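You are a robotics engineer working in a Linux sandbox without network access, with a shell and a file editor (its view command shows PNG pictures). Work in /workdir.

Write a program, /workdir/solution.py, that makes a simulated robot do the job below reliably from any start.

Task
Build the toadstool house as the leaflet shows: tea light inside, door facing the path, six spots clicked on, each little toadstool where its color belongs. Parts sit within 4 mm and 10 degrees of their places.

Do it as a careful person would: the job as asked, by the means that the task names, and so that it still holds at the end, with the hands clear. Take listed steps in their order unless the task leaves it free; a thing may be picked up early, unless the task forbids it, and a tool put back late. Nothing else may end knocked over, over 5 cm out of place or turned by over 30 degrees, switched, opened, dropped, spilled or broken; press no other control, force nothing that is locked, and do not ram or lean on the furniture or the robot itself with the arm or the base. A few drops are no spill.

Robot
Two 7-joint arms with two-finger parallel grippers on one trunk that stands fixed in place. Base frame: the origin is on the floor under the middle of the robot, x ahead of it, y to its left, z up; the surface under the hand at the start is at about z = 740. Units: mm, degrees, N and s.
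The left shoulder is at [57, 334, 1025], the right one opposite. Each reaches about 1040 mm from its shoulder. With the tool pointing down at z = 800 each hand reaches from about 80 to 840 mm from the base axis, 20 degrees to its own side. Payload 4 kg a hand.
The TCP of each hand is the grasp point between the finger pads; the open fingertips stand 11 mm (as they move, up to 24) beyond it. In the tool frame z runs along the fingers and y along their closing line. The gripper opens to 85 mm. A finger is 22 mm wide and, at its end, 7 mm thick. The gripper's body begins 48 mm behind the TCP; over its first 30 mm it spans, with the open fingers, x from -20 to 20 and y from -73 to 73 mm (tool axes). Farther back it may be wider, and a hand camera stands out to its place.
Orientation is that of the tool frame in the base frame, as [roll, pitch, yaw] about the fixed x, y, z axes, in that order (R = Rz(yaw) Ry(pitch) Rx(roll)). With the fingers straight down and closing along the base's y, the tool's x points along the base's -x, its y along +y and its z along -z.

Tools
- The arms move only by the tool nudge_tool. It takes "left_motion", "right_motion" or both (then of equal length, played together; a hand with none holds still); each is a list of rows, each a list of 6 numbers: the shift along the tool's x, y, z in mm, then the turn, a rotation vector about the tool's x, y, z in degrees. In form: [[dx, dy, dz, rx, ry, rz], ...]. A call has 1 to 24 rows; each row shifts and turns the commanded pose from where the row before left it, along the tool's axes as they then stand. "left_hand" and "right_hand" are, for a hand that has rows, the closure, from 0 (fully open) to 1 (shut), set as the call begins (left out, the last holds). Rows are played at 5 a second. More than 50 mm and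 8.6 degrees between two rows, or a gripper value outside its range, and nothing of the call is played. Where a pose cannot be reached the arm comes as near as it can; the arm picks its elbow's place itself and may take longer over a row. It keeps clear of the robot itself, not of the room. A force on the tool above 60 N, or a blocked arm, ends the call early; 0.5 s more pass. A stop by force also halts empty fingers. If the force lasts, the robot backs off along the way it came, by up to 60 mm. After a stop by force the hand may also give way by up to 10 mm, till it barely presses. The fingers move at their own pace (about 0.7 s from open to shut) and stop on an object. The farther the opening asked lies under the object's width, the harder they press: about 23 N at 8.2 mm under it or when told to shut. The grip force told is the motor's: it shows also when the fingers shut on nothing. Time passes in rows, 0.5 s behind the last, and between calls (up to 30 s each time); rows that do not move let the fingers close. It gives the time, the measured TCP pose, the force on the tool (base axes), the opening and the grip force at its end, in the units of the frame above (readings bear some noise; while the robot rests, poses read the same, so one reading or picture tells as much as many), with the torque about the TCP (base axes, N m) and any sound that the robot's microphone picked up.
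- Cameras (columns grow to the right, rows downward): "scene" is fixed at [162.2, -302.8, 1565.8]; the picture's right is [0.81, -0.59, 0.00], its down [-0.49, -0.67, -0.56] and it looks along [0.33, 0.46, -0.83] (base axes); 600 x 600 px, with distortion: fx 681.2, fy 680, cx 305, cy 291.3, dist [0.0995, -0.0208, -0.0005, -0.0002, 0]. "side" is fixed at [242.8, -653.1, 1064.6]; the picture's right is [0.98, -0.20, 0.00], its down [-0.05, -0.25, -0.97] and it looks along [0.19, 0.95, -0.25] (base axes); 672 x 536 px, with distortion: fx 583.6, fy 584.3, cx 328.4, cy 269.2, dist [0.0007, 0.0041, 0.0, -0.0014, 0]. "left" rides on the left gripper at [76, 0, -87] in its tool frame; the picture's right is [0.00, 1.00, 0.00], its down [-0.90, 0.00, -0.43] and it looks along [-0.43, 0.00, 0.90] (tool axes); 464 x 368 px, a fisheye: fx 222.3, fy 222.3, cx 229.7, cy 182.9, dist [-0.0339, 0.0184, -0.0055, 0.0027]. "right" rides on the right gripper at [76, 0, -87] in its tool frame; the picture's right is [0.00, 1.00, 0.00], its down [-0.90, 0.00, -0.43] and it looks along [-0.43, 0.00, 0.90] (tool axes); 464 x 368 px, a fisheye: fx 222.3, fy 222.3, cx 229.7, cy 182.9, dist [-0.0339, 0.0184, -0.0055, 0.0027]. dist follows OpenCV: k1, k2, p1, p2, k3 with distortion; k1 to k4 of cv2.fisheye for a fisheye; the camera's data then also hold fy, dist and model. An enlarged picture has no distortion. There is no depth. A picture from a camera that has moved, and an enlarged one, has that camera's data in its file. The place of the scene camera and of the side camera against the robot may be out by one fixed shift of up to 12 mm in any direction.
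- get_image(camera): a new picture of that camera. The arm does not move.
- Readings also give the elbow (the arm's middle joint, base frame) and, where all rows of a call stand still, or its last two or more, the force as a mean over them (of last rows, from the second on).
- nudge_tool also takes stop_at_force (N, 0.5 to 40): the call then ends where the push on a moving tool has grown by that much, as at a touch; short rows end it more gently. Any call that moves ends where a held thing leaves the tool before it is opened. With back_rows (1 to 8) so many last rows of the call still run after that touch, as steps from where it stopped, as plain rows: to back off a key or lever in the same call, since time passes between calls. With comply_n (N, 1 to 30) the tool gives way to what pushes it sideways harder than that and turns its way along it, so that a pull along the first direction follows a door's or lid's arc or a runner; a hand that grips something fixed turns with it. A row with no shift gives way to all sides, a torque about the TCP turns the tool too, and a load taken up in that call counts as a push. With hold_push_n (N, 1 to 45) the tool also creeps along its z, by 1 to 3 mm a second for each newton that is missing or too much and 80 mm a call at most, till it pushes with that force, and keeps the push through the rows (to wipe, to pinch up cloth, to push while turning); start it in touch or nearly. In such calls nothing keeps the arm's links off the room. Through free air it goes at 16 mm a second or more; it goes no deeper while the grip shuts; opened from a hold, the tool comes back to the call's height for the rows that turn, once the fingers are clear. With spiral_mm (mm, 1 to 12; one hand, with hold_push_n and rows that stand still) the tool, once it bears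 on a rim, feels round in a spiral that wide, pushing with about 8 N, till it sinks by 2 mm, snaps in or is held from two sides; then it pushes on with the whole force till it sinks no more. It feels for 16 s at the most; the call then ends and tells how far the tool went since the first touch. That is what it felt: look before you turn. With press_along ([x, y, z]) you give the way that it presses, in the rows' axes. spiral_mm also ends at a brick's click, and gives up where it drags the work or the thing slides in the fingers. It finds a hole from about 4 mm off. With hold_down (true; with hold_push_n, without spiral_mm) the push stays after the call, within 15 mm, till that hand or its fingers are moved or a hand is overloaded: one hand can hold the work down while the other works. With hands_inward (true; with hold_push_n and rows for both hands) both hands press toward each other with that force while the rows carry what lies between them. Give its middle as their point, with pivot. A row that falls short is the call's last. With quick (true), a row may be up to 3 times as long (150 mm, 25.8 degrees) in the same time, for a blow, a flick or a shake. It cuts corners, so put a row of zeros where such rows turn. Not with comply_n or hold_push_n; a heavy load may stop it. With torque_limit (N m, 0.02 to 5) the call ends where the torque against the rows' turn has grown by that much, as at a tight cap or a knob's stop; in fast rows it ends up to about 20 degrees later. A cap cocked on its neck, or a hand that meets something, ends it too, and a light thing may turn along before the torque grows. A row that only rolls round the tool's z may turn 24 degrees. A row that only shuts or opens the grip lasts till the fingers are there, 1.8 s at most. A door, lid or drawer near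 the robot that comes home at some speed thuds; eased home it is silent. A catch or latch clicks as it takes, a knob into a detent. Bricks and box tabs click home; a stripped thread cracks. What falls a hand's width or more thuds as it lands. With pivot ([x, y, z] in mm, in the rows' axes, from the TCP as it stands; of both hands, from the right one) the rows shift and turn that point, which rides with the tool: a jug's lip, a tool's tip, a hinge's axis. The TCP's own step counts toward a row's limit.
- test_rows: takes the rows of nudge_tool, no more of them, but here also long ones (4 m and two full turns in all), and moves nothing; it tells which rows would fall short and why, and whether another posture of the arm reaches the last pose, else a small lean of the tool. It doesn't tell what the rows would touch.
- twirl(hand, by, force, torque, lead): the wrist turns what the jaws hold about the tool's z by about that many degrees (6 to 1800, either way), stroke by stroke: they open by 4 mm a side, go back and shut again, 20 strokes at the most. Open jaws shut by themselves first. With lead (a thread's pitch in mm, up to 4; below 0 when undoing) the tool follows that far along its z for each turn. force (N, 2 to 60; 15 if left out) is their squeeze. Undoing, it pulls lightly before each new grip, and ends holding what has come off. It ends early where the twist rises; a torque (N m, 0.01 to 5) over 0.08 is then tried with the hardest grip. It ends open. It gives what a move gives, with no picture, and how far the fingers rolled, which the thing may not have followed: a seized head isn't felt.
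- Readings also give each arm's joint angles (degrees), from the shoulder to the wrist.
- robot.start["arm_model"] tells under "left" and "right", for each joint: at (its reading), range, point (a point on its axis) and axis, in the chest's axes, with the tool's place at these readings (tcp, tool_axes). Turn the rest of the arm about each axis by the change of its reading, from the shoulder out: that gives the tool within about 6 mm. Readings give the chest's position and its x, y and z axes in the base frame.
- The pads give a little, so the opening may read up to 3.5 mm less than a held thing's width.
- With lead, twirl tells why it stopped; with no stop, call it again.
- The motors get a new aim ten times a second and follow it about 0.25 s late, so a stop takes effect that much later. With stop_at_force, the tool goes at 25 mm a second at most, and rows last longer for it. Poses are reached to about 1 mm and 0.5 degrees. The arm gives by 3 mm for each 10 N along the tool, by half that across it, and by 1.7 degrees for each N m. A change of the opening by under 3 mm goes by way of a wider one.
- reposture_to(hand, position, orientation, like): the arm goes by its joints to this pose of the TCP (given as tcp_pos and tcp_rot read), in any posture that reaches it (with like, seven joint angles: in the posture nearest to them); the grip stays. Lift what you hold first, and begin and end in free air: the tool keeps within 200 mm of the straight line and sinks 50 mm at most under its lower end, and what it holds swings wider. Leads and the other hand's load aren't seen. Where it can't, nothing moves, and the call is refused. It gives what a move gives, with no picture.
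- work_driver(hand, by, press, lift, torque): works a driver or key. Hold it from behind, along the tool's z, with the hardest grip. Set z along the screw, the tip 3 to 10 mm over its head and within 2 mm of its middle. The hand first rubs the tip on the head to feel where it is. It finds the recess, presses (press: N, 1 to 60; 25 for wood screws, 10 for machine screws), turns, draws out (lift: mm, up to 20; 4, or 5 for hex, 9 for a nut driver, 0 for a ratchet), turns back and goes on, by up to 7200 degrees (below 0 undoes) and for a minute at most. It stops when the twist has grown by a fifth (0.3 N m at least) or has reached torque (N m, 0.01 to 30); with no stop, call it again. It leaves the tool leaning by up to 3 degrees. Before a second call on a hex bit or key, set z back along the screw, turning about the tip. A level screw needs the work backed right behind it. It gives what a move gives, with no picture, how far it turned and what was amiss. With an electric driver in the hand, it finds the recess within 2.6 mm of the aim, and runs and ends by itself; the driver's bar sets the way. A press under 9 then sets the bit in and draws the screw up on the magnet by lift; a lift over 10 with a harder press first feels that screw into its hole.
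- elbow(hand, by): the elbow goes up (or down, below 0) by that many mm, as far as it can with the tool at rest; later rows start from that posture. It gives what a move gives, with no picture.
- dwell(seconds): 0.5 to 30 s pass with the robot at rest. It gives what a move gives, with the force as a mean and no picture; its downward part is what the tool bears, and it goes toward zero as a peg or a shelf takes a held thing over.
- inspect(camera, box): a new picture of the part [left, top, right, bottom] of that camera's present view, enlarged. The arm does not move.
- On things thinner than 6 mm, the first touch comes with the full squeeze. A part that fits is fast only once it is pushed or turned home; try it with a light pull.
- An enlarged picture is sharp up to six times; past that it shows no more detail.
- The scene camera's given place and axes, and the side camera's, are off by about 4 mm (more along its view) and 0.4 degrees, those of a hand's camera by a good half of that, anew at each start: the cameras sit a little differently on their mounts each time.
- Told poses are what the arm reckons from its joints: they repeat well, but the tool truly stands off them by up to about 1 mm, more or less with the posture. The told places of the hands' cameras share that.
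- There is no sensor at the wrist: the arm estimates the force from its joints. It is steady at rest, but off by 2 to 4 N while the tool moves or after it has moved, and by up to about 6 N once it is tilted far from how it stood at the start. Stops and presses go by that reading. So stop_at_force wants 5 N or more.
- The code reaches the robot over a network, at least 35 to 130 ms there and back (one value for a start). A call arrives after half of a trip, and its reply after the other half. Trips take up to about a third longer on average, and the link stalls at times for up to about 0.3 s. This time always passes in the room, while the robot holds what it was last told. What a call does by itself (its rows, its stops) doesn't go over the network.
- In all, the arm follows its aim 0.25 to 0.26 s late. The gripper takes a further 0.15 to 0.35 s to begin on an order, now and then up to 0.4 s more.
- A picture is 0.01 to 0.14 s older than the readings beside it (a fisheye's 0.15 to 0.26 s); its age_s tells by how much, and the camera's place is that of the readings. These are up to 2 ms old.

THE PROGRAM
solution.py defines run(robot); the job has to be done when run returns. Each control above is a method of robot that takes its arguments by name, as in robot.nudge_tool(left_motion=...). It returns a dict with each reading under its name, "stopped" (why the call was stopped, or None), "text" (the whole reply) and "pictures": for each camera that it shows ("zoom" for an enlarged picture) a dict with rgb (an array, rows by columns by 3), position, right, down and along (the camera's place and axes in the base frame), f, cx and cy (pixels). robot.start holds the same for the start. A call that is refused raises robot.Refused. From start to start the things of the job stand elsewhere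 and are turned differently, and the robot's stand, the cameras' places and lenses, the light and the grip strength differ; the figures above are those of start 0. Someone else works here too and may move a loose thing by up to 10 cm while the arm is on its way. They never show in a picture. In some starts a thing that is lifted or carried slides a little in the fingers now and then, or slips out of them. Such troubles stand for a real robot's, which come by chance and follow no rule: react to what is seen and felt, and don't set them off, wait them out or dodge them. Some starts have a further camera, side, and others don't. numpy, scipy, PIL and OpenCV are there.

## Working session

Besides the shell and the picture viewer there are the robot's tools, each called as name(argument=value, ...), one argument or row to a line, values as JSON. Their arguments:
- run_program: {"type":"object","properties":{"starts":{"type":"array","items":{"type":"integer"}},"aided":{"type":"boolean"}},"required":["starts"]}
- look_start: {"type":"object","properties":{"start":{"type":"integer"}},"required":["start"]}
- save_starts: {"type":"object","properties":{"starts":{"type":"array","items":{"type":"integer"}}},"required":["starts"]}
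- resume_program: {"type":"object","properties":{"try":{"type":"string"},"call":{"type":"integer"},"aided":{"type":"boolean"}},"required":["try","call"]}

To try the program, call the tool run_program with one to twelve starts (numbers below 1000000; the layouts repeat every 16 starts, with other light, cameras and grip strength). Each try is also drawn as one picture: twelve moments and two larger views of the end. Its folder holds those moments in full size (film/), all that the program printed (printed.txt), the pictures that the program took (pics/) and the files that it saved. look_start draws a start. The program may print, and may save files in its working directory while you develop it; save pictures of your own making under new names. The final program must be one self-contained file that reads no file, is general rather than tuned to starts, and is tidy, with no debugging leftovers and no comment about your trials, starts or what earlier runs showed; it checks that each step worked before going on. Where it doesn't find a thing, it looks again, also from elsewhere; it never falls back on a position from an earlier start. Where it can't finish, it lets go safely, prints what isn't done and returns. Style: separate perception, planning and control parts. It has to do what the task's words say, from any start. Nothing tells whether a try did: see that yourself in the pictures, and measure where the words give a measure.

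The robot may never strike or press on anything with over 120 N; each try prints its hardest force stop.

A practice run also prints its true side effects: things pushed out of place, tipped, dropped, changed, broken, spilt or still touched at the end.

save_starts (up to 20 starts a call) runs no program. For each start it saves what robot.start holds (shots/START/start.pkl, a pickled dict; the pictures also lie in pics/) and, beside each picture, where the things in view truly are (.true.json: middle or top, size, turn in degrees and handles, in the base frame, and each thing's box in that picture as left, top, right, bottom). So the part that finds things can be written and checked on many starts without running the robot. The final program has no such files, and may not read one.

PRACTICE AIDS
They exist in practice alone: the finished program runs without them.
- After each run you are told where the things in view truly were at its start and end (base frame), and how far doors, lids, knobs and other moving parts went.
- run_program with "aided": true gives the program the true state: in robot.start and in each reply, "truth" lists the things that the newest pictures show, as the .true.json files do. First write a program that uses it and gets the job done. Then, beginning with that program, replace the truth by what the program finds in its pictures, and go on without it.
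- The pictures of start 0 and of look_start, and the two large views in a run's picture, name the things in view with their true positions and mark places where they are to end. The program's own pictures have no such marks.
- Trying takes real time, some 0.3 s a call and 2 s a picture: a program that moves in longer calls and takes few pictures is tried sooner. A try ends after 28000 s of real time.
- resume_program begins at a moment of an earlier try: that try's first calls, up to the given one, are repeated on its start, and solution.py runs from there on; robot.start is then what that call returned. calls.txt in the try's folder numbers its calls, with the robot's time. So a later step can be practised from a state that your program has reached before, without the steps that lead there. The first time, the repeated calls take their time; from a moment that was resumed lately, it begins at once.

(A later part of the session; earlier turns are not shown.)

```bash
cd /workdir && cat src/d_search.py
```

```text
# =============================================================================
# Perception: finding the things and keeping track of them
# =============================================================================

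FIELD = np.array([[200, -460], [940, 680]])     # the corners of what is searched and mapped
MAP_STEP = 2.0
LEVELS = (4, 12, 20, 28, 36, 44, 52)            # the heights at which clutter is looked for
FOUND, CERTAIN = 0.58, 0.7                      # qualities from which a sighting counts, and needs no closer look


@dataclass(eq=False)
class Thing:
    kind: Kind
    frame: np.ndarray
    rest: int = 0               # how it lies, as an index into kind.rests
    quality: float = 1.0
    built: bool = False         # it is the base or has its place on it
    examined: bool = False      # it has been seen from close by and from all sides

    @property
    def body(self):
        return self.kind.shape, self.frame

    @property
    def middle(self):
        return apply(self.frame, self.kind.shape.middle)


def resting_pose(kind, rest, xy, floor, yaw):
    """The pose of a part that lies so, with its middle over xy."""
    tilted = pose(turn(kind.rests[rest]))
    middle = apply(tilted, kind.shape.middle)
    return flat_pose(*xy, floor, yaw) @ shifted(tilted, [-middle[0], -middle[1], -kind.shape.lowest(tilted)])


def rest_of(kind, frame):
    """Which of its ways to lie is nearest to this pose."""
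    up = frame[2, :3]
    if kind.symmetry == ROUND:
        up = np.array([0, np.hypot(*up[:2]), up[2]])
    elif kind.symmetry == 2:
        up = np.abs(up)
    return int(np.argmin([angle_between(turn(rest)[2], up) for rest in kind.rests]))


def distinct_yaws(kind, rest):
    lean, step = kind.rests[rest], 15 if kind.shape.radius < 100 else 5
    if not any(lean) or kind.symmetry == ROUND and lean[0] > 150:
        return np.arange(0, 360 / kind.symmetry, step)
    return np.arange(0, 360, step)


def field_grid(step, height):
    xs, ys = np.arange(*FIELD[:, 0], step), np.arange(*FIELD[:, 1], step)
    return np.stack(np.broadcast_arrays(xs[:, None], ys[None, :], float(height)), -1)


def mosaic(view, layer, grid):
    """A layer of the picture read out at the grid's points; 0 where the picture ends."""
    return cv2.remap(layer.astype(np.float32), view.project(grid).astype(np.float32), None, cv2.INTER_NEAREST)


def views_of(views, point, margin=0.0):
    """The four views at most that have a point nearest to their middle."""
    views = [view for view in views if view.inside(view.project(point), -margin)]
    return sorted(views, key=lambda view: np.abs(view.project(point) - view.size / 2).max())[:4]


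def colour_match(view, shape, frame, shifts, others):
    """For each shift the model's area that has its colour less what hasn't; and its area in view.

    Upright faces take on the colour of the ground, so they count for less.
    """
    points, areas, colours = shape.patches
    points, areas = apply(frame, points), areas @ frame[:3, :3].T
    areas = np.sum(areas * unit(view.eye - points), 1) * (0.25 + 0.75 * unit(areas)[:, 2].clip(0))
    seen = (areas > 0) & view.inside(view.project(points))
    seen[seen] = ~hidden(view.eye, points[seen], [*view.screens, (shape, frame), *others], 0.05)
    pixels = np.clip(np.round(view.project(points[seen] + shifts[:, None])), 0, view.size - 1).astype(int)
    evidence = view.evidence[np.searchsorted(COLOURS, colours[seen]), pixels[..., 1], pixels[..., 0]]
    return evidence @ areas[seen], areas[seen].sum()


def quality_of(views, shape, fit, others):
    """From 0 to 1: the colours match, the edges are there and, in some view, nothing else adjoins."""
    matched = area = alone = 0
    body = [(shape, fit.frame)]
    for view in views:
        match, seen = colour_match(view, shape, fit.frame, np.zeros((1, 3)), others)
        matched, area = matched + match[0], area + seen
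        ring = view.outline_mask(body, 5) & ~view.outline_mask(body, 2) & ~view.outline_mask(view.screens, 1)
        whole = view.inside(view.project(apply(fit.frame, shape.corners))).mean()
        if ring.any() and (whole > 0.9 or shape.radius > 60):
            known = view.outline_mask([other for other in others if other[0].radius < 100], 1.5)
            alone = max(alone, np.mean((view.shows(GROUNDS) | known)[ring]))
    colour = (1 + matched / max(area, 1)) / 2
    return colour * np.sqrt(fit.support) * np.interp(alone, (0.5, 0.95), (0.55, 1)) * min(fit.samples / 30, 1)


SIGHT_LINES = directions(150)


@functools.lru_cache(None)
def areas_in_sight(shape):
    """For each sight line and each patch of a model, the area that shows of it."""
    points, areas, _ = shape.patches
    return np.array([(areas @ line).clip(0) * ~hidden(shape.middle + 400 * line, points, [(shape, pose())], 0.05)
                     for line in SIGHT_LINES])


def fresh_evidence(view, colour, others):
    """A picture's evidence for a colour, less what known things of a like colour account for."""
    def alike(solid):
        return solid.colour not in GROUNDS and np.hypot(*np.subtract(TINTS[solid.colour][0], TINTS[colour][0])[:2]) < 0.3

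    solids = [solid.moved(frame) for shape, frame in others for solid in shape.solids if alike(solid)]
    known = view.outline_mask([(Shape(solids), pose())], 0.7) if solids else False
    layer = view.evidence[COLOURS.index(colour)].astype(np.float32)
    return np.where(known, np.minimum(layer, 0), layer) * ~view.outline_mask(view.screens, 1)


def open_to_view(view, height, others):
    """The pixels in which no known thing screens what lies at that height."""
    pixels = np.stack(np.meshgrid(*[(np.arange(40) + 0.5) * side / 40 for side in view.size]), -1).reshape(-1, 2)
    rays = np.c_[(pixels - view.centre) / view.f, np.ones(len(pixels))] @ view.camera[:3, :3].T
    free = ~hidden(view.eye, view.eye + rays * (height - view.eye[2]) / np.minimum(rays[:, 2:], -0.1), others)
    return cv2.resize(free.reshape(40, 40).astype(np.float32), tuple(map(int, view.size)))


def poses_by_colour(views, kind, middle, others, count):
    """The poses about a place, of any lean, in which a part best covers the pixels of its colours."""
    shape, rng = kind.shape, np.random.default_rng(0)
    points, _, colours = (column[::3] for column in shape.patches)
    palette, which = np.unique(colours, return_inverse=True)
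    layers = [np.pad(np.array([fresh_evidence(view, colour, others) for colour in palette])
                     * open_to_view(view, middle[2] + 0.3 * shape.radius, others), ((0, 0), (1, 1), (1, 1)))
              for view in views]

    def scores(rotations, places):
        placed = (points - shape.middle) @ np.swapaxes(rotations, 1, 2) + places[:, None]
        total = 0
        for view, layer in zip(views, layers):
            areas = areas_in_sight(shape)[np.argmax(unit(view.eye - middle) @ rotations @ SIGHT_LINES.T, 1), ::3]
            pixels = np.clip(view.project(placed) + 1.5, 0, view.size + 1).astype(int)
            total = total + np.sum(areas * layer[which, pixels[..., 1], pixels[..., 0]], 1)
        return total

    def improve(rotations, places, tries, mm, degrees):
        merits = scores(rotations, places)
        for _ in range(tries):
            turned = Rotation.from_rotvec(rng.normal(0, degrees, places.shape), degrees=True).as_matrix() @ rotations
            moved = places + rng.normal(0, mm, places.shape)
            new = scores(turned, moved)
            better = new > merits
            rotations[better], places[better], merits[better] = turned[better], moved[better], new[better]
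        order = np.argsort(-merits)
        return rotations[order], places[order]

    spins = np.arange(0, 360 / kind.symmetry, 30)
    rotations = np.array([turn_onto(Z, up) @ turn(Z * spin) for up in directions(max(60, 400 // len(spins)))
                          for spin in spins])
    rotations, places = improve(rotations, np.tile(middle, (len(rotations), 1)), 20, 0.14 * shape.radius, 4)
    rotations, places = improve(rotations[:200], places[:200], 50, 0.05 * shape.radius, 6)
    rotations, places = improve(rotations[:120], places[:120], 50, 0.02 * shape.radius, 2.5)
    frames = []
    for rotation, place in zip(rotations, places):
        frame = pose(rotation, place - rotation @ shape.middle)
        if len(frames) < count and all(turn_apart(kind, frame, other) > 18 for other in frames):
            frames.append(frame)
    return frames


def turn_apart(kind, a, b):
    """By how many degrees two poses of a part differ, as far as that makes a difference."""
    spin = 0 if kind.symmetry == ROUND else wrap(yaw_of(inverse(a) @ b), 360 / kind.symmetry)
    return np.hypot(angle_between(a[:3, 2], b[:3, 2]), spin)


class World:
    """What is known of the table and the things on it."""

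    def __init__(self, table_height):
        self.table = table_height
        self.things = []
        self.lost_at = {}       # for kinds of parts: where one last slipped out of the fingers
        self.clutter = np.zeros(field_grid(MAP_STEP, 0).shape[:2])      # heights of what is not of the kit

    def of(self, kind):
        return [thing for thing in self.things if thing.kind is kind]

    def loose(self, kind):
        return [thing for thing in self.of(kind) if not thing.built]

    def bodies(self, near=None, reach=130, without=None):
        return [thing.body for thing in self.things if thing is not without and (
            near is None or np.linalg.norm(thing.middle[:2] - near[:2]) < reach + thing.kind.shape.radius)]

    def move(self, thing, frame):
        """Corrects the pose of a built thing: what is on it goes along, and what is under it shifts too."""
        built = [other for other in self.things if other.built]
        shift, change = frame[:3, 3] - thing.frame[:3, 3], frame @ inverse(thing.frame)
        for k, other in enumerate(built):
            other.frame = change @ other.frame if k >= built.index(thing) else shifted(other.frame, shift)

    def floor(self, xy):
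        """The height of what a loose part would lie on at these places."""
        heights = np.full(np.shape(xy)[:-1], float(self.table))
        for kind, top in ((RACK, RACK_TOP), (BASE, LAWN)):
            for thing in self.of(kind):
                local = (xy - thing.frame[:2, 3]) @ thing.frame[:2, :2]
                heights[np.all(np.abs(local) < kind.shape.corners.max(0)[:2], axis=-1)] = thing.frame[2, 3] + top
        return heights

    def identify(self, views, kind, xy, reach, without=None):
        """The likeliest pose of such a thing with its middle within reach of xy."""
        centre = np.array([*xy, self.table + kind.shape.middle[2]])
        views = views_of(views, centre, 0.3 * kind.shape.radius)
        if not views:
            return Thing(kind, pose(at=centre), quality=0)
        others = self.bodies(centre, 80, without)
        steps = np.linspace(-reach, reach, 13)
        shifts = np.array([(dx, dy, 0) for dx in steps for dy in steps])
        floors = self.floor(xy + shifts[:, :2]) if kind in PARTS else np.full(len(shifts), self.table)
        guesses = []
        for floor, rest in itertools.product(set(floors), range(len(kind.rests))):
            allowed = shifts[floors == floor]
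            frames = [resting_pose(kind, rest, xy, floor, yaw) for yaw in distinct_yaws(kind, rest)]
            scores = np.array([sum(colour_match(view, kind.shape, frame, allowed, others)[0] for view in views)
                               for frame in frames])
            best = scores.max(1)
            peaks = np.flatnonzero((best >= np.roll(best, 1)) & (best >= np.roll(best, -1)) | (len(best) < 6))
            guesses += [(best[k], Thing(kind, shifted(frames[k], allowed[scores[k].argmax()]), rest))
                        for k in peaks[np.argsort(-best[peaks])][:max(3, 6 // len(kind.rests))]]
        least = max(0.55 * max(score for score, _ in guesses), 0.02 * kind.shape.radius ** 2)
        sightings = [self.refined(views, thing, (0.6 + reach / 12, min(6, 300 / kind.shape.radius)), others)
                     for score, thing in guesses if score > least]
        sightings = sorted(sightings, key=lambda thing: -thing.quality)[:3]
        sightings = [self.refined(views, thing, (1, 2), others) for thing in sightings]
        return max(sightings, key=lambda thing: thing.quality * (0.93 if thing.rest else 1),
                   default=Thing(kind, pose(at=centre), quality=0))

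    @staticmethod
    def refined(views, thing, doubt, others):
        """A resting thing fitted to the edges, given the doubt of its place and its yaw."""
        fit = fit_edges(views, thing.kind.shape, thing.frame, (doubt[0], doubt[0], 0.3, 0.05, 0.05, doubt[1]),
                        pose(at=thing.middle), others)
        return Thing(thing.kind, fit.frame, thing.rest, quality_of(views, thing.kind.shape, fit, others))

    def recognise(self, views, kind, xy, reach, without=None):
        """The likeliest pose of such a part within reach of xy, however it lies and on whatever."""
        others, radius = self.bodies(xy, reach + 70, without), kind.shape.radius
        steps, heights = np.arange(-reach, reach + 1, 3.0), np.arange(3, 135, 3.0)
        grid = np.stack(np.meshgrid(xy[0] + steps, xy[1] + steps, self.table + heights, indexing="ij"), -1)
        votes = sum(mosaic(view, np.max([fresh_evidence(view, colour, others) for colour in kind.marks], 0) > 0,
                           grid.reshape(len(steps), -1, 3)) for view in views).reshape(grid.shape[:3])
        response = ndimage.gaussian_filter(votes ** 2, 0.13 * radius, mode="constant") * (1 - heights / 400)
        peaks = (response == ndimage.maximum_filter(response, int(radius / 2))) & (response > 0.25 * response.max() + 0.1)
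        flat, free = [Thing(kind, flat_pose(*xy), quality=0)], []
        for middle in grid[peaks][np.argsort(-response[peaks])[:3]]:
            flat.append(self.identify(views, kind, middle[:2], 4 + 0.3 * radius, without))
            free += [self.freely_refined(views, kind, frame, (1.5, 5), others)
                     for frame in poses_by_colour(views, kind, middle, others, 6)]
        for doubt, count in (((1.5, 5), 5), ((0.7, 2), 3)):
            free = [self.freely_refined(views, kind, thing.frame, doubt, others)
                    for thing in sorted(free, key=lambda thing: -thing.quality)[:count]]
        return max(flat + free, key=lambda thing: thing.quality + (0.03 if thing in flat else 0))

    @staticmethod
    def freely_refined(views, kind, frame, doubt, others):
        fit = fit_edges(views, kind.shape, frame, np.repeat(doubt, 3), pose(at=apply(frame, kind.shape.middle)), others)
        return Thing(kind, fit.frame, rest_of(kind, fit.frame), quality_of(views, kind.shape, fit, others))

    def carve(self, views, edge=-np.inf):
        """Lowers the clutter where a picture shows bare table, a known thing or the floor through it."""
        in_sight = [~view.outline_mask(view.screens) for view in views]
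        clear = [seen & (ndimage.binary_opening(view.shows(["table"])) | view.outline_mask(self.bodies(), 3.5))
                 for view, seen in zip(views, in_sight)]
        ground = field_grid(MAP_STEP, self.table)
        heights = np.zeros(self.clutter.shape)
        for level in LEVELS:
            carved = self.clutter < level
            for view, seen, bare in zip(views, in_sight, clear):
                above = view.eye[2] - self.table
                past_edge = view.eye[0] + (ground[..., 0] - view.eye[0]) * above / (above - level) < edge
                carved |= mosaic(view, bare, ground + Z * level) > 0
                carved |= (mosaic(view, seen, ground + Z * level) > 0) & past_edge
            heights[ndimage.binary_opening(~carved, np.ones((2, 2)))] = level + 6
        self.clutter = np.where(heights > LEVELS[-1], self.clutter, np.minimum(heights, self.clutter))

    def map_clutter(self, views):
        """Maps anew how high it may be wherever the pictures show neither bare table nor a known thing."""
        ground = field_grid(MAP_STEP, self.table)
        xs = ground[:, 0, 0]
        in_sight = [~view.outline_mask(view.screens) for view in views]
        bare = sum(mosaic(view, seen & ndimage.binary_opening(view.shows(GROUNDS[:1])), ground)
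                   for view, seen in zip(views, in_sight)) > 0
        edge = xs[np.argmax(bare.mean(1) > 0.25)] + 4
        self.clutter = np.full(bare.shape, LEVELS[-1] + 6.0)
        self.carve(views, edge)
        heights, behind = self.clutter, np.zeros(bare.shape[1])
        for row, tall, x in zip(heights, ndimage.binary_closing(heights > LEVELS[-1], np.ones((7, 7))), xs):
            behind = (behind + MAP_STEP) * tall * (x > 680)         # the leaflet rises away from the robot
            row[tall] = 58 + np.minimum(1.8 * behind[tall], 280)
        unseen = sum(mosaic(view, seen, ground) for view, seen in zip(views, in_sight)) == 0
        heights[unseen] = np.maximum(heights[unseen], 220)
        heights[xs < edge] = -1

    def seeds(self, views, kind, count):
        """Places where the pictures show the kind's colours and nothing else accounts for them."""
        size = min(np.ptp(kind.shape.corners, axis=0)[:2].max(), 160) / MAP_STEP
        grid = field_grid(MAP_STEP, 0.7 * kind.shape.corners[:, 2].max())
        grid[..., 2] += self.floor(grid[..., :2])
        parts = [(STONEWORK, thing.frame) if thing.kind is BASE else thing.body
                 for thing in self.things if thing.kind is not RACK]
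        votes = seen = 0
        for view in views:
            in_sight = ~view.outline_mask(view.screens)
            votes = votes + mosaic(view, view.shows(kind.marks) & in_sight & ~view.outline_mask(parts, 1.5), grid)
            seen = seen + mosaic(view, in_sight, grid)
        votes = votes / np.maximum(seen, 1)
        response = ndimage.gaussian_filter(votes, 0.3 * size) - ndimage.gaussian_filter(votes, 0.6 * size)
        peaks = (response == ndimage.maximum_filter(response, int(size))) & (response > 0.02)
        if kind in PARTS:
            core = ndimage.distance_transform_edt(self.clutter != 0) * MAP_STEP > 62
            peaks &= (self.clutter >= 0) & (ndimage.distance_transform_edt(~core) * MAP_STEP > 64)
        return grid[peaks][np.argsort(-response[peaks])[:count], :2]

    def search(self, views, kind, least):
        """Adds the missing things of this kind that the pictures show well enough.

        Returns the other places that may hold one, the likeliest first.
        """
        if not self.missing(kind):
            return []
        seeds = self.seeds(views, kind, 2 * self.missing(kind) + (10 if kind in PARTS else 2))
        sightings = [self.identify(views, kind, xy, 6 + 0.2 * kind.shape.radius) for xy in seeds]
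        for thing in sorted(sightings, key=lambda thing: -thing.quality):
            if thing.quality > least and self.missing(kind) and self.is_new(thing):
                self.things.append(thing)
        merits = [max(thing.quality, 0.3) - 0.04 * rank for rank, thing in enumerate(sightings)]
        return [sightings[k].middle[:2] for k in np.argsort(merits)[::-1] if self.is_new(sightings[k])]

    def missing(self, kind):
        return kind.count - len(self.of(kind))

    def is_new(self, thing):
        return all(np.linalg.norm(thing.middle - other.middle) > 12 for other in self.things if other.kind in PARTS)


def visible_gap(view, shape, a, b):
    """By how many mm two poses of a model differ in the picture."""
    first, second = (view.project(apply(frame, shape.corners)) for frame in (a, b))
    return np.linalg.norm(first - second, axis=1).max() / view.scale(a[:3, 3])


def fit_held(view, kind, frame, pivot):
    """The pose of a part between the pads, where it may have slid or turned about the pivot."""
    def fitted(start, spread):
        return fit_edges([view], kind.shape, start, spread, pose(view.hand[:3, :3], apply(start, pivot)))

    give = min(2, 0.003 * kind.shape.radius ** 2)
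    steady = fitted(frame, (0.8, 0.2, 0.4, give / 2, give, 0.5))
    if steady.support > 0.8:
        return steady
    axes, roll = view.hand[:3, :3], 5 if kind.symmetry == ROUND else 1
    rolls = (0, 12, -12, 24, -24, 36, -36) if kind.symmetry == ROUND else (0,)
    pitches = (0, 14, -14, 28, -28) if steady.support < 0.68 else (0,)
    shifts = [(0, 0, 0), (0, 0, 5), (0, 0, 10)] + ([(6, 0, 3), (-6, 0, 3)] if steady.support < 0.68 else [])
    starts = [shifted(turned_about(frame, axes @ (a, b, 0), apply(frame, pivot)), axes @ shift)
              for a, b, shift in itertools.product(rolls, pitches, shifts)]
    fits = sorted((fitted(start, (2.5, 0.5, 2.5, roll, 5, 0.7)) for start in starts), key=lambda fit: -fit.support)
    for spread in ((1.5, 0.4, 2, 0.6 * roll, 3, 0.5), (0.8, 0.2, 1, 1, 2, 0.5)):
        fits = [fitted(fit.frame, spread) for fit in fits[:4]]
    slid = max(fits, key=lambda fit: fit.support)
    differs = visible_gap(view, kind.shape, slid.frame, steady.frame) > 1.5
    return slid if differs and slid.support > steady.support + 0.08 else steady
```

```bash
cd /workdir && cat src/e_plan.py
```

```text
# =============================================================================
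# Planning: reach, room, grasps and paths
# =============================================================================

UPPER_ARM, FOREARM, WRIST_TO_TCP = 421.0, 314.0, 309.5
DOWN = np.diag([1.0, -1.0, -1.0])       # fingers down, the camera on the far side


def orientation(heading, lean=(0, 0)):
    """The hand with its camera side toward the heading, then leant by a level rotation vector."""
    return turn((*lean, 0)) @ turn(Z * heading) @ DOWN


def heading_and_lean(frame):
    lean = turn_vector(turn_onto(-Z, frame[:3, 2]))
    return yaw_of(turn(-lean) @ frame[:3, :3]), lean[:2]


def posture(shoulder, hands):
    """With the elbow up: the distance from shoulder to wrist, the wrist's bend and its roll."""
    along, camera_side = hands[..., :3, 2], hands[..., :3, 0]
    to_wrist = hands[..., :3, 3] - WRIST_TO_TCP * along - shoulder
    distance = np.linalg.norm(to_wrist, axis=-1, keepdims=True)
    line = to_wrist / distance
    ahead = (UPPER_ARM ** 2 - FOREARM ** 2 + distance ** 2) / (2 * distance)
    elbow = ahead * line + np.sqrt((UPPER_ARM ** 2 - ahead ** 2).clip(0)) * unit(Z - line * line[..., 2:])
    forearm = unit(to_wrist - elbow)
    outer = unit(forearm - along * np.sum(forearm * along, -1, keepdims=True))
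    side = np.where(np.sum(outer * np.cross(along, np.cross(line, Z)), -1) > 0, -1, 1)
    outer = outer * side[..., None]
    roll = np.arctan2(-np.sum(np.cross(outer, camera_side) * along, -1), np.sum(outer * camera_side, -1))
    return distance[..., 0], side * angle_between(forearm, along), np.degrees(roll)


def reach_cost(shoulder, hands):
    """How awkward these poses are for an arm; infinite where it cannot take them."""
    distance, bend, roll = posture(shoulder, hands)
    wrist = hands[..., :3, 3] - WRIST_TO_TCP * hands[..., :3, 2]
    cost = (0.2 * (distance - 660).clip(0) + 0.1 * (380 - distance).clip(0) + 0.25 * (22 - bend).clip(0)
            + 0.02 * np.abs(roll) + 0.2 * (np.abs(roll) - 115).clip(0)
            + 0.03 * (-np.sign(shoulder[1]) * wrist[..., 1]).clip(0))
    able = (distance < 724) & (distance > 230) & (np.abs(bend) < 108) & (np.abs(roll) < 160) & (wrist[..., 0] > 170)
    return np.where(able, cost, np.inf)


def straight_path(shoulder, start, goal, mm=40.0, degrees=8.0):
    """Poses along a straight line; the hand turns the way that keeps its roll in range."""
    def unwound(hand):
        heading, lean = heading_and_lean(hand)
        outward = hand[:3, 3] - WRIST_TO_TCP * hand[:3, 2] - shoulder
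        expected = np.degrees(np.arctan2(outward[1], outward[0])) + posture(shoulder, hand)[2]
        return np.r_[hand[:3, 3], expected + wrap(heading - expected), lean]

    first, last = unwound(start), unwound(goal)
    if np.linalg.norm(turn_vector(inverse(start) @ goal)) < 15:
        last[3] = first[3] + wrap(last[3] - first[3])
    change = last - first
    turning = np.hypot(change[3], np.linalg.norm(change[4:]))
    steps = int(max(np.linalg.norm(change[:3]) / mm, turning / degrees)) + 1
    return [pose(orientation(v[3], v[4:]), v[:3]) for v in np.linspace(first, last, steps + 1)]


@functools.lru_cache(128)
def hand_points(opening, widest):
    """Points that cover the hand, and how much room each wants under it."""
    points, room = [], []
    for box in hand_boxes(opening, widest):
        pad = box[2][1] > fingertip(opening) - 10
        spacing = 3 if pad else 6 if box[2][1] > -70 else 12
        axes = [np.linspace(low, high, int((high - low) / spacing) + 2) for low, high in box]
        grid = np.stack(np.meshgrid(*axes, indexing="ij"), -1)
        shell = np.ones(grid.shape[:3], bool)
        shell[1:-1, 1:-1, 1:-1] = False
        points.append(grid[shell])
        room.append(np.full(shell.sum(), 1.1 if pad else 4.0))
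    return np.vstack(points), np.concatenate(room)


class Obstacles:
    """The height of everything on the table, mm by mm, grown sideways by three margins."""
    MARGINS = (1, 3, 8)

    def __init__(self, world, without=None):
        self.table, self.clutter, self.bodies = world.table, world.clutter, world.bodies(without=without)
        self.limit = np.array(self.clutter.shape) * int(MAP_STEP) - 1
        self.roof = next((thing.frame for thing in world.of(ROOF) if thing.built), None)
        unbuilt = [kind for kind in PARTS if sum(thing.built for thing in world.of(kind)) < kind.count]
        tallest = max((kind.shape.corners[:, 2].max() for kind in unbuilt), default=0)
        self.cruise = world.table + tallest + 8         # over any loose part, wherever it has been put
        self.layers = self.layers_of(self.bodies)

    def layers_of(self, bodies):
        heights = np.kron(self.clutter + self.table, np.ones((int(MAP_STEP),) * 2)).astype(np.float32)
        for shape, frame in bodies:
            points = apply(frame, shape.skin).astype(np.float32)
            np.maximum.at(heights, self.cells(points), points[:, 2])
        return {margin: cv2.dilate(heights, cv2.getStructuringElement(cv2.MORPH_ELLIPSE, (2 * margin + 1,) * 2))
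                for margin in self.MARGINS}

    def layers_under_roof(self):
        return self.layers_of([body for body in self.bodies if body[1][2, 3] < self.roof[2, 3] - 1])

    def cells(self, points):
        cells = np.clip((points[..., :2] - FIELD[0] + 0.5).astype(int), 0, self.limit)
        return cells[..., 0], cells[..., 1]

    def near_eaves(self, point):
        return self.roof is not None and point[2] < self.roof[2, 3] and np.hypot(*(point - self.roof[:3, 3])[:2]) < 95

    def lift_needed(self, hands, points, room, margin, eaves=False):
        """By how much each pose must rise for the points (hand frame) to have their room.

        With eaves, the space under the roof's brim counts as free.
        """
        placed = points @ np.swapaxes(hands[..., :3, :3], -1, -2) + hands[..., None, :3, 3]
        cells, z = self.cells(placed), placed[..., 2]
        tops = self.layers[margin][cells]
        if eaves:
            tops = np.where(z < self.roof[2, 3] + 3.5, self.layers_under_roof[margin][cells], tops)
        return np.max(tops + room - z, axis=-1)

    def free_places(self, radius):
        """Places on the bare table, 20 mm apart, and the room around each."""
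        room = ndimage.distance_transform_edt(np.pad(np.abs(self.layers[1][::4, ::4] - self.table) < 0.5, 1))
        room = 4 * room[1:-1:5, 1:-1:5]
        cells = np.argwhere(room > radius)
        return FIELD[0] + 20.0 * cells, room[tuple(cells.T)]

    def path(self, shoulder, start, goal, points):
        """A way over the obstacles for the hand and its load (points in the hand's frame)."""
        hands = np.array(straight_path(shoulder, start, goal, 12, 4))
        lifts = self.lift_needed(hands, points, 12, 8).clip(0)
        lowest = (points @ hands[:, 2, :3].T).min(0) + hands[:, 2, 3]
        from_ends = np.minimum(*[np.linalg.norm(hands[:, :2, 3] - end[:2, 3], axis=1) for end in (start, goal)])
        lifts = np.maximum(lifts, (self.cruise - lowest) * (from_ends > 20))
        heights = hands[:, 2, 3] + ndimage.maximum_filter1d(lifts, 5)
        hands[:, 2, 3] = np.minimum(np.maximum.accumulate(heights), np.maximum.accumulate(heights[::-1])[::-1])
        return [start, hands[0], *hands, hands[-1], goal]


@dataclass
class Grasp:
    hand: np.ndarray            # the hand's pose in the part's frame
    centre: np.ndarray          # the point between the pads, in the part's frame
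    width: float
    cost: float = 0.0


@functools.lru_cache(None)
def grasps_of(kind):
    result = []
    foot = kind.shape.corners[kind.shape.corners[:, 2] < 0.1]
    tilts = [0, *[sign * tilt for tilt in (10, 20, *range(30, 181, 15)) for sign in (1, -1)]]
    for grip, tilt, flip in itertools.product(kind.grips, tilts, (1, -1)):
        lengthwise = grip.across[2] > 0.5
        if not grip.tilts[0] <= tilt <= grip.tilts[1] or flip < 0 and kind.symmetry % 2 == 0 and not lengthwise:
            continue
        along = -Y if lengthwise else -Z
        rotation = turn(grip.across * tilt) @ np.c_[np.cross(flip * grip.across, along), flip * grip.across, along]
        depths = {*(grip.depth * np.array([1, 0.75, 0.5, 0.3])), min(grip.depth, 2.2)}
        for aside, depth in itertools.product((0, 5, -5, 8, -8), depths):
            hand = pose(rotation, grip.centre - rotation @ (aside, 0, fingertip(grip.width) - depth))
            blind = kind.entry >= 10 and hidden(apply(hand, CAMERA_AT), foot, [(kind.shape, pose())]).mean() > 0.88
            shallow = 1 - depth / grip.depth
            cost = grip.cost + 0.28 * aside ** 2 + 30 * shallow ** 2 + 8 * shallow + 20 * blind
            result.append(Grasp(hand, np.array(grip.centre), grip.width, cost))
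    return result


def equivalents(kind, frame):
    """The poses in which a part looks the same as in this one."""
    return np.array([frame @ flat_pose(0, 0, 0, 360 * k / kind.symmetry) for k in range(kind.symmetry)])


@dataclass
class Transfer:
    """One arm takes a part from one pose to another with one grasp."""
    arm: object
    grasp: Grasp
    start: np.ndarray           # the part's poses, turned to suit the grasp
    goal: np.ndarray
    opening: float              # of the fingers, on the way down and on letting go
    release: float
    retreat: np.ndarray         # the straight way by which the hand comes to the part and takes it off
    cost: float

    @property
    def taking(self):
        return self.start @ self.grasp.hand

    @property
    def hover(self):
        return shifted(self.taking, self.retreat + Z * (HOVER - RETREAT))

    @property
    def leaving(self):
        return self.goal @ self.grasp.hand


# Ever tighter ways for the fingers: extra opening, margin to the sides, mm by which they may graze, cost.
TAKING = ((16, 8, 0, 0), (16, 3, 0, 3), (9, 3, 0, 8), (8, 1, 0, 22), (5, 1, 0, 35), (5, 1, 1.3, 50))
LEAVING = ((6, 8, 0, 0), (6, 3, 0, 3), (5, 1, 0, 14), (5, 1, 1.3, 35))
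HOVER, RETREAT = 60.0, 35.0


def retreats(hands, incline=90):
    """The shift that takes each hand away along the pads' faces: upward, or backward at an incline."""
    closing, angle = hands[..., :3, 1], np.radians(incline)
    line = np.sin(angle) * Z - np.cos(angle) * unit(hands[..., :3, 2] * (1, 1, 0))
    return unit(line - closing * np.sum(line * closing, -1, keepdims=True)) * (RETREAT if incline == 90 else 80)


def pose_costs(arm, hands, per_degree):
    """What speaks against an arm's gripping in these poses, whatever stands around."""
    tilt, skew = angle_between(hands[:, :3, 2], -Z), np.abs(hands[:, 2, 1])
    raised = hands.copy()
    raised[:, 2, 3] += HOVER + 20
    cost = per_degree * tilt + 0.004 * tilt ** 2 + 40 * skew + np.maximum(reach_cost(arm.shoulder, hands),
                                                                          reach_cost(arm.shoulder, raised))
    for refused in arm.refused:
        cost[(np.linalg.norm(hands[:, :3, 3] - refused[:3, 3], axis=1) < 40)
             & (np.einsum("nij,ij->n", hands[:, :3, :3], refused[:3, :3]) > 2.9)] = np.inf
    return np.where((tilt < 68) & (skew < 0.6), cost, np.inf)


def room_costs(obstacles, hands, wanted, width, choices, offsets=None):
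    """For each wanted pose the cost of the best opening that has room there, and that opening.

    Given offsets, the hand must get out from under the eaves by them.
    """
    costs, openings = np.full(len(hands), np.inf), np.zeros(len(hands))
    for extra, margin, grazing, cost in choices[::-1]:
        wanted = wanted.copy()
        for share in (0,) if offsets is None else np.linspace(0, 1, 6):
            moved = hands[wanted]
            moved[:, :3, 3] += share * offsets[wanted] if share else 0
            wanted[wanted] = obstacles.lift_needed(moved, *hand_points(width, width + extra), margin,
                                                   offsets is not None and share < 1) <= grazing
        costs[wanted], openings[wanted] = cost, width + extra
    return costs, openings


def taking_costs(obstacles, kind, grasp, hands, wanted, near_eaves):
    """For each wanted pose the cost of the best way to a part, its opening and its retreat."""
    costs, openings = room_costs(obstacles, hands, wanted, grasp.width, TAKING)
    ways = retreats(hands)
    load = apply(inverse(grasp.hand), kind.shape.patches[0])
    for incline in (45, 25, 10) if near_eaves else ():
        offsets = retreats(hands, incline)
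        room, opening = room_costs(obstacles, hands, wanted & (costs > 25), grasp.width, TAKING, offsets)
        for k in np.flatnonzero(room + 20 < costs):
            passing = np.array([shifted(hands[k], share * offsets[k]) for share in np.linspace(0.1, 1, 10)])
            if obstacles.lift_needed(passing, load, 0, 1, True).max() < 0.5:
                costs[k], openings[k], ways[k] = room[k] + 20, opening[k], offsets[k]
    return costs, openings, ways


def plan_transfer(arms, obstacles, kind, frame, goals, limit=260.0):
    """The cheapest way to take a part from its pose to one of the goals, or None."""
    starts, near_eaves = equivalents(kind, frame), obstacles.near_eaves(apply(frame, kind.shape.middle))
    options, by_rotation = [], {}
    for arm, grasp in itertools.product(arms, grasps_of(kind)):
        key = arm, grasp.hand[:3, :3].tobytes(), grasp.width
        if key not in by_rotation:
            picks = starts @ grasp.hand
            swing = np.degrees(np.arccos(((np.einsum("nij,ij->n", picks[:, :3, :3], arm.hand[:3, :3]) - 1) / 2).clip(-1, 1)))
            by_rotation[key] = (pose_costs(arm, picks, 0.15) + 0.02 * swing + (5 if arm.parked else 0),
                                pose_costs(arm, goals @ grasp.hand, 0.3))
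        taking, leaving = by_rotation[key]
        options.append((grasp.cost + taking.min() + leaving.min(), arm, grasp, taking, leaving))
    best = None
    for bound, arm, grasp, taking, leaving in sorted(options, key=lambda option: option[0]):
        if bound >= limit:
            break
        picks, places = starts @ grasp.hand, goals @ grasp.hand
        room, openings, ways = taking_costs(obstacles, kind, grasp, picks, taking - taking.min() < limit - bound, near_eaves)
        taking = grasp.cost + taking + room
        room, releases = room_costs(obstacles, places, taking.min() + leaving < limit, grasp.width, LEAVING)
        total = taking[:, None] + leaving + room + 0.02 * angle_between(picks[:, None, :3, 0], places[None, :, :3, 0])
        i, j = np.unravel_index(total.argmin(), total.shape)
        if total[i, j] < limit:
            best = Transfer(arm, grasp, starts[i], goals[j], openings[i], releases[j], ways[i], total[i, j])
            limit = best.cost - 2 - 0.03 * best.cost
    return best


def plan_set_down(arms, obstacles, thing, rest, toward, apart=0.0):
    """A transfer to a free place on the table, where the part will lie so and be handy for the goal."""
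    kind = thing.kind
    places, room = obstacles.free_places(kind.shape.radius + 16)
    taker, placer = [min(arms, key=lambda arm: np.linalg.norm(arm.shoulder[:2] - at[:2])) for at in (thing.middle, toward)]
    away = np.linalg.norm(places - thing.middle[:2], axis=1)
    merit = np.minimum(room, 80) - 0.04 * away - 1000 * (away < apart)
    for arm in (taker, placer):
        distance = np.linalg.norm(places - arm.shoulder[:2], axis=1)
        merit -= 0.3 * (distance - 600).clip(0) + 0.2 * (420 - distance).clip(0)
    plans = []
    for _ in range(min(3, len(places))):
        place = places[merit.argmax()]
        merit[np.linalg.norm(places - place, axis=1) < 70] -= 1000
        goals = np.array([resting_pose(kind, rest, place, obstacles.table, yaw) for yaw in range(0, 360, 15)])
        plans.append(plan_transfer(arms, obstacles, kind, thing.frame, goals))
        if plans[-1] and plans[-1].cost < 60:
            break
    return min(filter(None, plans), key=lambda plan: plan.cost, default=None)


def plan_leaving(arm, obstacles, goals):
    """For a load that has slid: the best of the goals and the opening to leave it with, or None."""
    hands = goals @ inverse(arm.load.in_hand)
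    costs = pose_costs(arm, hands, 0.3) + [0.05 * gap_between(hand, arm.hand)[1] for hand in hands]
    room, releases = room_costs(obstacles, hands, np.isfinite(costs), round(arm.width), LEAVING)
    best = np.argmin(costs + room)
    return (goals[best], releases[best]) if np.isfinite(costs[best] + room[best]) else None


def plan_put_away(arm, obstacles):
    """A pose at a free place near by in which the arm can leave its load, however it holds it."""
    load, kind = arm.load, arm.load.thing.kind
    places, room = obstacles.free_places(kind.shape.radius + 16)
    merit = np.minimum(room, 70) - 0.1 * np.linalg.norm(places - arm.hand[:2, 3], axis=1)
    options = []
    for place, rest in itertools.product(places[np.argsort(-merit)[:24:4]], range(len(kind.rests))):
        goals = np.vstack([equivalents(kind, resting_pose(kind, rest, place, obstacles.table, yaw))[::1 if rest else ROUND]
                           for yaw in range(0, 360, 30)])
        hands = goals @ inverse(load.in_hand)
        costs = pose_costs(arm, hands, 0.3) + 40 * min(rest, 1)
        for k in np.argsort(costs)[:6]:
            lift = obstacles.lift_needed(hands[k], *hand_points(round(arm.width), round(arm.width) + 6), 3)
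            options.append((costs[k] + 12 * max(lift, 0), goals[k]))
    return min(options, key=lambda option: option[0])[1]


def viewpoint(arm, point, distance, headings, leans=(0, 10, 20, 30, 40), sideways=0, off_axis=15):
    """A pose in reach from which the hand's camera looks down on a point, or None."""
    outward = unit(np.r_[point[:2] - arm.shoulder[:2], 0])
    sight = distance * np.array([-np.sin(np.radians(off_axis)), 0, np.cos(np.radians(off_axis))])
    hands, costs = [], []
    for lean, (k, heading) in itertools.product(leans, enumerate(headings)):
        rotation = orientation(heading, (lean * np.cross(outward, Z) + sideways * outward)[:2])
        hands.append(pose(rotation, point - rotation @ (arm.lens.mount[:3, 3] + sight)))
        costs.append(reach_cost(arm.shoulder, hands[-1]) + 1.5 * lean + 3 * k)
    return hands[np.argmin(costs)] if np.isfinite(min(costs)) else None
```

```bash
cd /workdir && cat src/f_control.py src/g_scout.py
```

```text
# =============================================================================
# Control: moving the arms, gripping, pressing and taking pictures
# =============================================================================

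STROKE = 85.7                   # the opening that a closure of 0 stands for
PAD_GIVE = 2                    # how far a held part sinks into the two pads
TOUCH = 8.0                     # the force that counts as a touch


class Setback(Exception):
    """Something went otherwise than planned, so the robot has to take stock."""


class Dropped(Setback):
    def __init__(self, kind, place):
        super().__init__(f"the {kind.name} slipped out of the fingers")
        self.kind, self.place = kind, place


@dataclass
class Load:
    """A part in the fingers."""
    thing: Thing
    grasp: Grasp
    in_hand: np.ndarray         # its pose in the hand as last seen
    expected: np.ndarray        # and as taken, or as seen after it last slid
    slid: bool = False


def rows_through(poses):
    steps = [inverse(a) @ b for a, b in zip(poses, poses[1:])]
    return [[*map(float, step[:3, 3]), *map(float, turn_vector(step))] for step in steps]


def paced(poses, mm, degrees):
    """Poses along the same way, at most so far apart; a repeated pose becomes a short halt."""
    poses = np.array(poses)
    spans = np.max([gap_between(a, b) for a, b in zip(poses, poses[1:])] / np.array([mm, degrees]), axis=1)
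    times = np.r_[0, np.cumsum(np.where(spans < 1e-4, 0.8, spans))]
    ticks = np.linspace(0, times[-1], int(np.ceil(times[-1])) + 1)
    rotations = Slerp(times, Rotation.from_matrix(poses[:, :3, :3]))(ticks).as_matrix()
    places = np.stack([np.interp(ticks, times, poses[:, k, 3]) for k in range(3)], 1)
    return [pose(rotation, place) for rotation, place in zip(rotations, places)]


class Arm:
    def __init__(self, robot, side, readings):
        self.robot, self.side, self.readings = robot, side, readings
        self.shoulder = np.array([57.0, 334.0 if side == "left" else -334.0, 1025.0])
        self.home = pose(DOWN, (330, 1.6 * self.shoulder[1], 1050))
        self.fisheye = robot.get_image(camera=side)["pictures"][side]
        axes = Rotation.from_matrix(np.transpose([self.fisheye[axis] for axis in ("right", "down", "along")]))
        self.lens = Lens(inverse(self.hand) @ pose(axes.as_matrix(), self.fisheye["position"]))
        self.aim = self.hand    # the commanded pose, which each move reaches with a small chance error
        self.fixes = 1          # how many readings have gone into the aim
        self.parked = False
        self.load = None
        self.sounds = ""
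        self.refused = []       # poses that the arm has proved unable to take

    @property
    def hand(self):
        rotation = Rotation.from_euler("xyz", self.readings[self.side + "_tcp_rot"], degrees=True)
        return pose(rotation.as_matrix(), self.readings[self.side + "_tcp_pos"])

    @property
    def width(self):
        return self.readings[self.side + "_width"]

    def outline(self, opening=None):
        """Points that cover the hand and its load, in the hand's frame."""
        widths = sorted(map(round, (self.width, opening or self.width)))
        points = hand_points(*widths)[0]
        if self.load:
            skin = self.load.thing.kind.shape.skin
            points = np.vstack([points, apply(self.load.in_hand, skin[::len(skin) // 3000 + 1])])
        return points

    def play(self, poses, opening=None, **options):
        """Takes the hand through poses; returns why it stopped before their end, if it did."""
        if opening is not None:
            options[self.side + "_hand"] = float(np.clip(1 - opening / STROKE, 0, 1))
        for first in range(0, len(poses), 24):
            way = [self.aim, *poses[first:first + 24]]
            reply = self.robot.nudge_tool(**{self.side + "_motion": rows_through(way)}, **options)
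            self.readings.update(reply)
            self.sounds += str(reply.get("heard", ""))
            self.aim = way[-1]
            if reply["stopped"]:
                self.aim, self.fixes = self.hand, 1
                break
        if self.load and self.width < max(1.2, self.load.grasp.width - 12):
            kind, self.load = self.load.thing.kind, None
            raise Dropped(kind, self.hand[:2, 3])
        return reply["stopped"]

    def follow(self, poses, opening=None, pace=40.0):
        """Moves through free air."""
        for way in (poses, poses[-1:]):
            stopped = self.play(paced([self.aim, *way, way[-1]], pace, 8)[1:], opening)
            if stopped:
                raise Setback(f"the {self.side} arm {stopped}")
            error = inverse(self.aim) @ self.hand
            if max(gap_between(self.aim, self.hand)) < 3:
                self.fixes = min(self.fixes + 1, 4)
                self.aim = self.aim @ small_motion(np.r_[error[:3, 3], turn_vector(error)] / self.fixes)
                return
            self.aim, self.fixes = self.hand, 1
        self.refused.append(poses[-1])
        raise Setback(f"the {self.side} arm fell short")

    def feel_to(self, goal, force=TOUCH, pace=5.0):
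        """Moves slowly; returns whether a touch stopped it."""
        return bool(self.play([*paced([self.aim, goal], pace, 4)[1:], goal], stop_at_force=force))

    def set_fingers(self, opening):
        self.play([self.aim] * 4, opening)

    def withdraw(self, retreat=None):
        """Takes the open fingers off a part, along their faces and then up."""
        clear = shifted(self.aim, retreats(self.aim) if retreat is None else retreat)
        self.follow([clear, shifted(clear, Z * (HOVER - RETREAT))], pace=12)

    def reaches(self, poses):
        """Whether the arm can go through these poses, one after the other."""
        way = [self.aim]
        for goal in poses:
            way += straight_path(self.shoulder, way[-1], goal, 250, 45)[1:]
        reply = self.robot.test_rows(**{self.side + "_motion": rows_through(way)[:24]})
        return "fall short" not in reply["text"]

    def look(self, point, radius):
        """An enlarged picture of what lies within the radius of a point."""
        hand, camera = self.hand, self.fisheye
        local = apply(inverse(hand @ self.lens.mount), point)
        angle = np.radians(angle_between(local, Z))
        spread = angle * np.polyval([*camera["dist"][::-1], 1], angle ** 2)
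        centre = camera["f"] * spread * unit(local[:2]) + (camera["cx"], camera["cy"])
        half = max(34, camera["f"] * np.arctan(radius / np.linalg.norm(local)))
        size = np.array(camera["rgb"].shape[1::-1])
        centre = np.clip(centre, 20, size - 20)
        box = np.round([*np.maximum(centre - half, 0), *np.minimum(centre + half, size)]).astype(int)
        picture = self.robot.inspect(camera=self.side, box=box.tolist())["pictures"]["zoom"]
        return View(picture, self.lens, hand, [(hand_shape(max(0, round(self.width) - PAD_GIVE)), hand)])


class Mover:
    """Takes one hand at a time over the table, clear of all that is known to stand there."""

    def __init__(self, robot, world):
        readings = dict(robot.start)
        self.arms = [Arm(robot, side, readings) for side in ("left", "right")]
        self.world = world

    def travel(self, arm, goal, opening=None):
        self.make_way(arm)
        arm.parked = False
        way = Obstacles(self.world).path(arm.shoulder, arm.aim, goal, arm.outline(opening))
        arm.follow(way, opening, 20 if arm.load else 40)

    def make_way(self, arm):
        for other in self.arms:
            if other is not arm:
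                self.park(other)

    def park(self, arm):
        if not arm.parked:
            arm.follow(Obstacles(self.world).path(arm.shoulder, arm.aim, arm.home, arm.outline()))
            arm.parked = True

    def cleared(self, arm, goal):
        """The pose, raised as far as the hand and its load need to be free."""
        return shifted(goal, Z * max(0, Obstacles(self.world).lift_needed(goal, arm.outline(), 12, 8)))


# =============================================================================
# Looking around: where the cameras go, and what is made of their pictures
# =============================================================================

TABLE = 740.0
SWEEP = {"right": (-270, -120, 30), "left": (480, 330, 180)}
SWEEP_XS = (370, 560, 750)
ROUND_TRIP = ((-140, 5, 0), (-70, 5, 20), (0, 5, 0), (0, 32, 0), (70, 5, -20), (140, 5, 0), (140, 30, 0))


def levelled(frame, like):
    return flat_pose(*frame[:2, 3], like[2, 3], yaw_of(frame))


class Scout:
    """Keeps the world's record true, with the cameras on the hands."""

    def __init__(self, mover, world):
        self.mover, self.world = mover, world

    def view_from(self, arm, hand, point, radius):
        self.mover.travel(arm, hand, None if arm.load else FULL_OPENING)
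        return arm.look(point, radius)

    def sweep(self):
        """Pictures of the whole table."""
        views = []
        for arm in self.mover.arms[::-1]:
            for row, y in enumerate(SWEEP[arm.side]):
                for x in SWEEP_XS[::-1 if row % 2 else 1]:
                    point = np.array([x, y, TABLE + 5])
                    views.append(self.view_from(arm, viewpoint(arm, point, 315, (0,), off_axis=12), point, 135))
        return views

    def calibrate(self, arm):
        """Looks at the nearer plate from all sides to learn how the camera sits on the hand."""
        plate = min(self.world.things, key=lambda thing: np.linalg.norm(thing.middle[:2] - arm.shoulder[:2]))
        outward = np.degrees(np.arctan2(*(plate.middle - arm.shoulder)[1::-1]))
        hands = [viewpoint(arm, plate.middle, 245, (outward + heading,), (lean, lean + 12), sideways, 22)
                 for heading, lean, sideways in ROUND_TRIP]
        views = [self.view_from(arm, self.mover.cleared(arm, hand), plate.middle, 125)
                 for hand in hands if hand is not None]
        frame, disagreement = calibrate(arm.lens, views, plate.kind.shape, plate.frame)
        plate.frame = levelled(frame, flat_pose(0, 0, TABLE))
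        return disagreement

    def first_survey(self):
        views = self.sweep()
        for arm in self.mover.arms:
            arm.lens.learn_table([view for view in views if view.lens is arm.lens])
        for kind in (BASE, RACK):
            self.world.search(views, kind, FOUND)
        if not self.world.of(BASE):
            raise Setback("the garden base is not in sight")
        self.world.of(BASE)[0].built = True
        self.world.map_clutter(views)
        for arm in self.mover.arms:
            self.calibrate(arm)
        self.find_parts(views)

    def take_stock(self):
        """Looks over the table anew: the base and the loose things may have been moved."""
        world, views = self.world, self.sweep()
        base = world.of(BASE)[0]
        seen = world.identify(views, BASE, base.middle[:2], 8, base)
        if seen.quality < FOUND:
            bare = World(world.table)
            bare.search(views, BASE, FOUND)
            if not bare.things:
                raise Setback("the garden base is not in sight")
            seen = bare.things[0]
        world.move(base, levelled(seen.frame, base.frame))
        doubtful = []
        for thing in [thing for thing in world.things if not thing.built]:
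            seen = world.refined(views_of(views, thing.middle), thing, (1, 2), world.bodies(thing.middle, 80, thing))
            world.things.remove(thing)
            if seen.quality > (CERTAIN if thing.kind in PARTS else FOUND):
                world.things.append(seen)
            elif seen.quality > 0.3:
                doubtful.append(thing)
        world.search(views, RACK, FOUND)
        self.find_parts(views, doubtful)

    def find_parts(self, views, doubtful=()):
        """Searches the pictures for the parts, then looks from close by wherever a missing one may be."""
        world = self.world
        world.map_clutter(views)
        seeds = {kind: world.search(views, kind, CERTAIN) for kind in PARTS}
        world.map_clutter(views)
        for kind in PARTS:
            near = 20 + 0.6 * kind.shape.radius
            places = [(thing.middle[:2], near) for thing in doubtful if thing.kind is kind]
            places += [(xy, near) for xy in seeds[kind][:8]]
            if kind in world.lost_at:
                places.insert(2, (world.lost_at[kind], 65))
            empty = []
            for xy, reach in places:
                if world.missing(kind) and all(np.linalg.norm(xy - other) + reach > 1.6 * near for other in empty):
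                    empty += [] if self.examine(kind, xy, reach) else [xy]
        world.map_clutter(views)

    def examine(self, kind, xy, reach):
        """Looks at a place from all sides and records such a part if one is there, however it lies."""
        world, point = self.world, np.array([*xy, TABLE + 20])
        arm = min(self.mover.arms, key=lambda arm: np.linalg.norm(arm.shoulder[:2] - xy))
        outward = np.degrees(np.arctan2(*(point - arm.shoulder)[1::-1]))
        radius = reach + kind.shape.radius + 8
        hands = [viewpoint(arm, point, 150 + radius, outward + heading * np.array([1, 0.8]), off_axis=33)
                 for heading in (-130, -45, 45, 130)]
        views = [self.view_from(arm, self.mover.cleared(arm, hand), point, radius) for hand in hands if hand is not None]
        thing = world.recognise(views, kind, xy, reach) if views else None
        if thing is None or thing.quality < FOUND or not world.is_new(thing):
            return None
        thing.examined = True
        world.things.append(thing)
        world.carve(views)
        return thing

    def reexamine(self, thing):
        """Corrects a loose part's pose by looking from all sides; returns whether it is there."""
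        self.world.things.remove(thing)
        seen = self.examine(thing.kind, thing.middle[:2], 20)
        if seen:
            vars(thing).update(vars(seen))
            self.world.things[self.world.things.index(seen)] = thing
        return seen is not None

    def locate(self, arm, thing):
        """Corrects a loose part's pose from where the hand is, or else from all sides; returns whether it is there."""
        views, others = [arm.look(thing.middle, thing.kind.shape.radius + 22)], self.world.bodies(thing.middle, 80, thing)
        seen = self.world.refined(views, thing, (0.7, 1) if thing.examined else (2, 4), others)
        if not thing.examined:
            seen = max(seen, self.world.identify(views, thing.kind, thing.middle[:2], 10, thing),
                       key=lambda sighting: sighting.quality)
        if seen.quality > CERTAIN and (thing.examined or seen.rest == 0 or seen.quality > 0.88):
            thing.frame, thing.rest, thing.quality = seen.frame, seen.rest, seen.quality
            return True
        return thing.examined or self.reexamine(thing)

    def vantage(self, arm, anchor, seat, goal, entry):
        """A pose near the goal from which the camera sees the seat's surroundings past the load."""
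        near = apply(anchor.frame, anchor.kind.shape.patches[0])
        near = near[np.argsort(np.linalg.norm(near - seat, axis=1))[:60]]
        options = []
        for back in (0, 25, 50, 80, 110):
            hand = self.mover.cleared(arm, shifted(goal, Z * (entry + 22) - back * unit(goal[:3, 0] * (1, 1, 0))))
            screens = [(hand_shape(round(arm.width)), hand), (arm.load.thing.kind.shape, hand @ arm.load.in_hand)]
            share = 1 - hidden(apply(hand, arm.lens.mount[:3, 3]), near, screens).mean()
            options.append((100 * min(share, 0.7) - 0.1 * back - 0.1 * reach_cost(arm.shoulder, hand), hand))
        return max(options, key=lambda option: option[0])[1]

    def sight_anchor(self, arm, anchor, seat, doubt):
        """The pose of what a part goes onto, as this arm sees it around the seat."""
        view = arm.look(seat, 55)
        if arm.load:
            view.screens.append((arm.load.thing.kind.shape, view.hand @ arm.load.in_hand))
        others = self.world.bodies(seat, 80, anchor)
        fit = fit_edges([view], anchor.kind.shape, anchor.frame, (doubt, doubt, 0.5, 0.15, 0.15, 0.8 * doubt),
                        pose(at=seat), others)
        if fit.support < 0.3 or fit.samples < 80:
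            return None
        self.world.move(anchor, levelled(fit.frame, anchor.frame))
        return fit.frame

    def sight_load(self, arm):
        """Corrects the pose of the held part in the hand; returns whether it could be made out."""
        load, hand = arm.load, arm.hand
        kind, frame = load.thing.kind, hand @ load.expected
        fit = fit_held(arm.look(apply(frame, kind.shape.middle), kind.shape.radius + 9), kind, frame, load.grasp.centre)
        load.in_hand = inverse(hand) @ fit.frame
        shift, turning = gap_between(*[frame @ pose(at=load.grasp.centre) for frame in (load.expected, load.in_hand)])
        if shift > 1.8 or turning > 3.5:
            load.expected, load.slid = load.in_hand, True
        return fit.support > 0.5

    def sight_seated(self, arm, kind, seat):
        """Whether a part that has been let go sits at its seat."""
        views = [arm.look(apply(seat, kind.shape.middle), kind.shape.radius + 15)]
        fit = fit_edges(views, kind.shape, seat, (1.2, 1.2, 1.2, 2, 2, 1.5), others=self.world.bodies(seat[:3, 3], 80))
        shift = np.linalg.norm(apply(fit.frame, kind.shape.middle) - apply(seat, kind.shape.middle))
        return fit.support > 0.55 and shift < 3.5 and lean_of(fit.frame) < 8
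```

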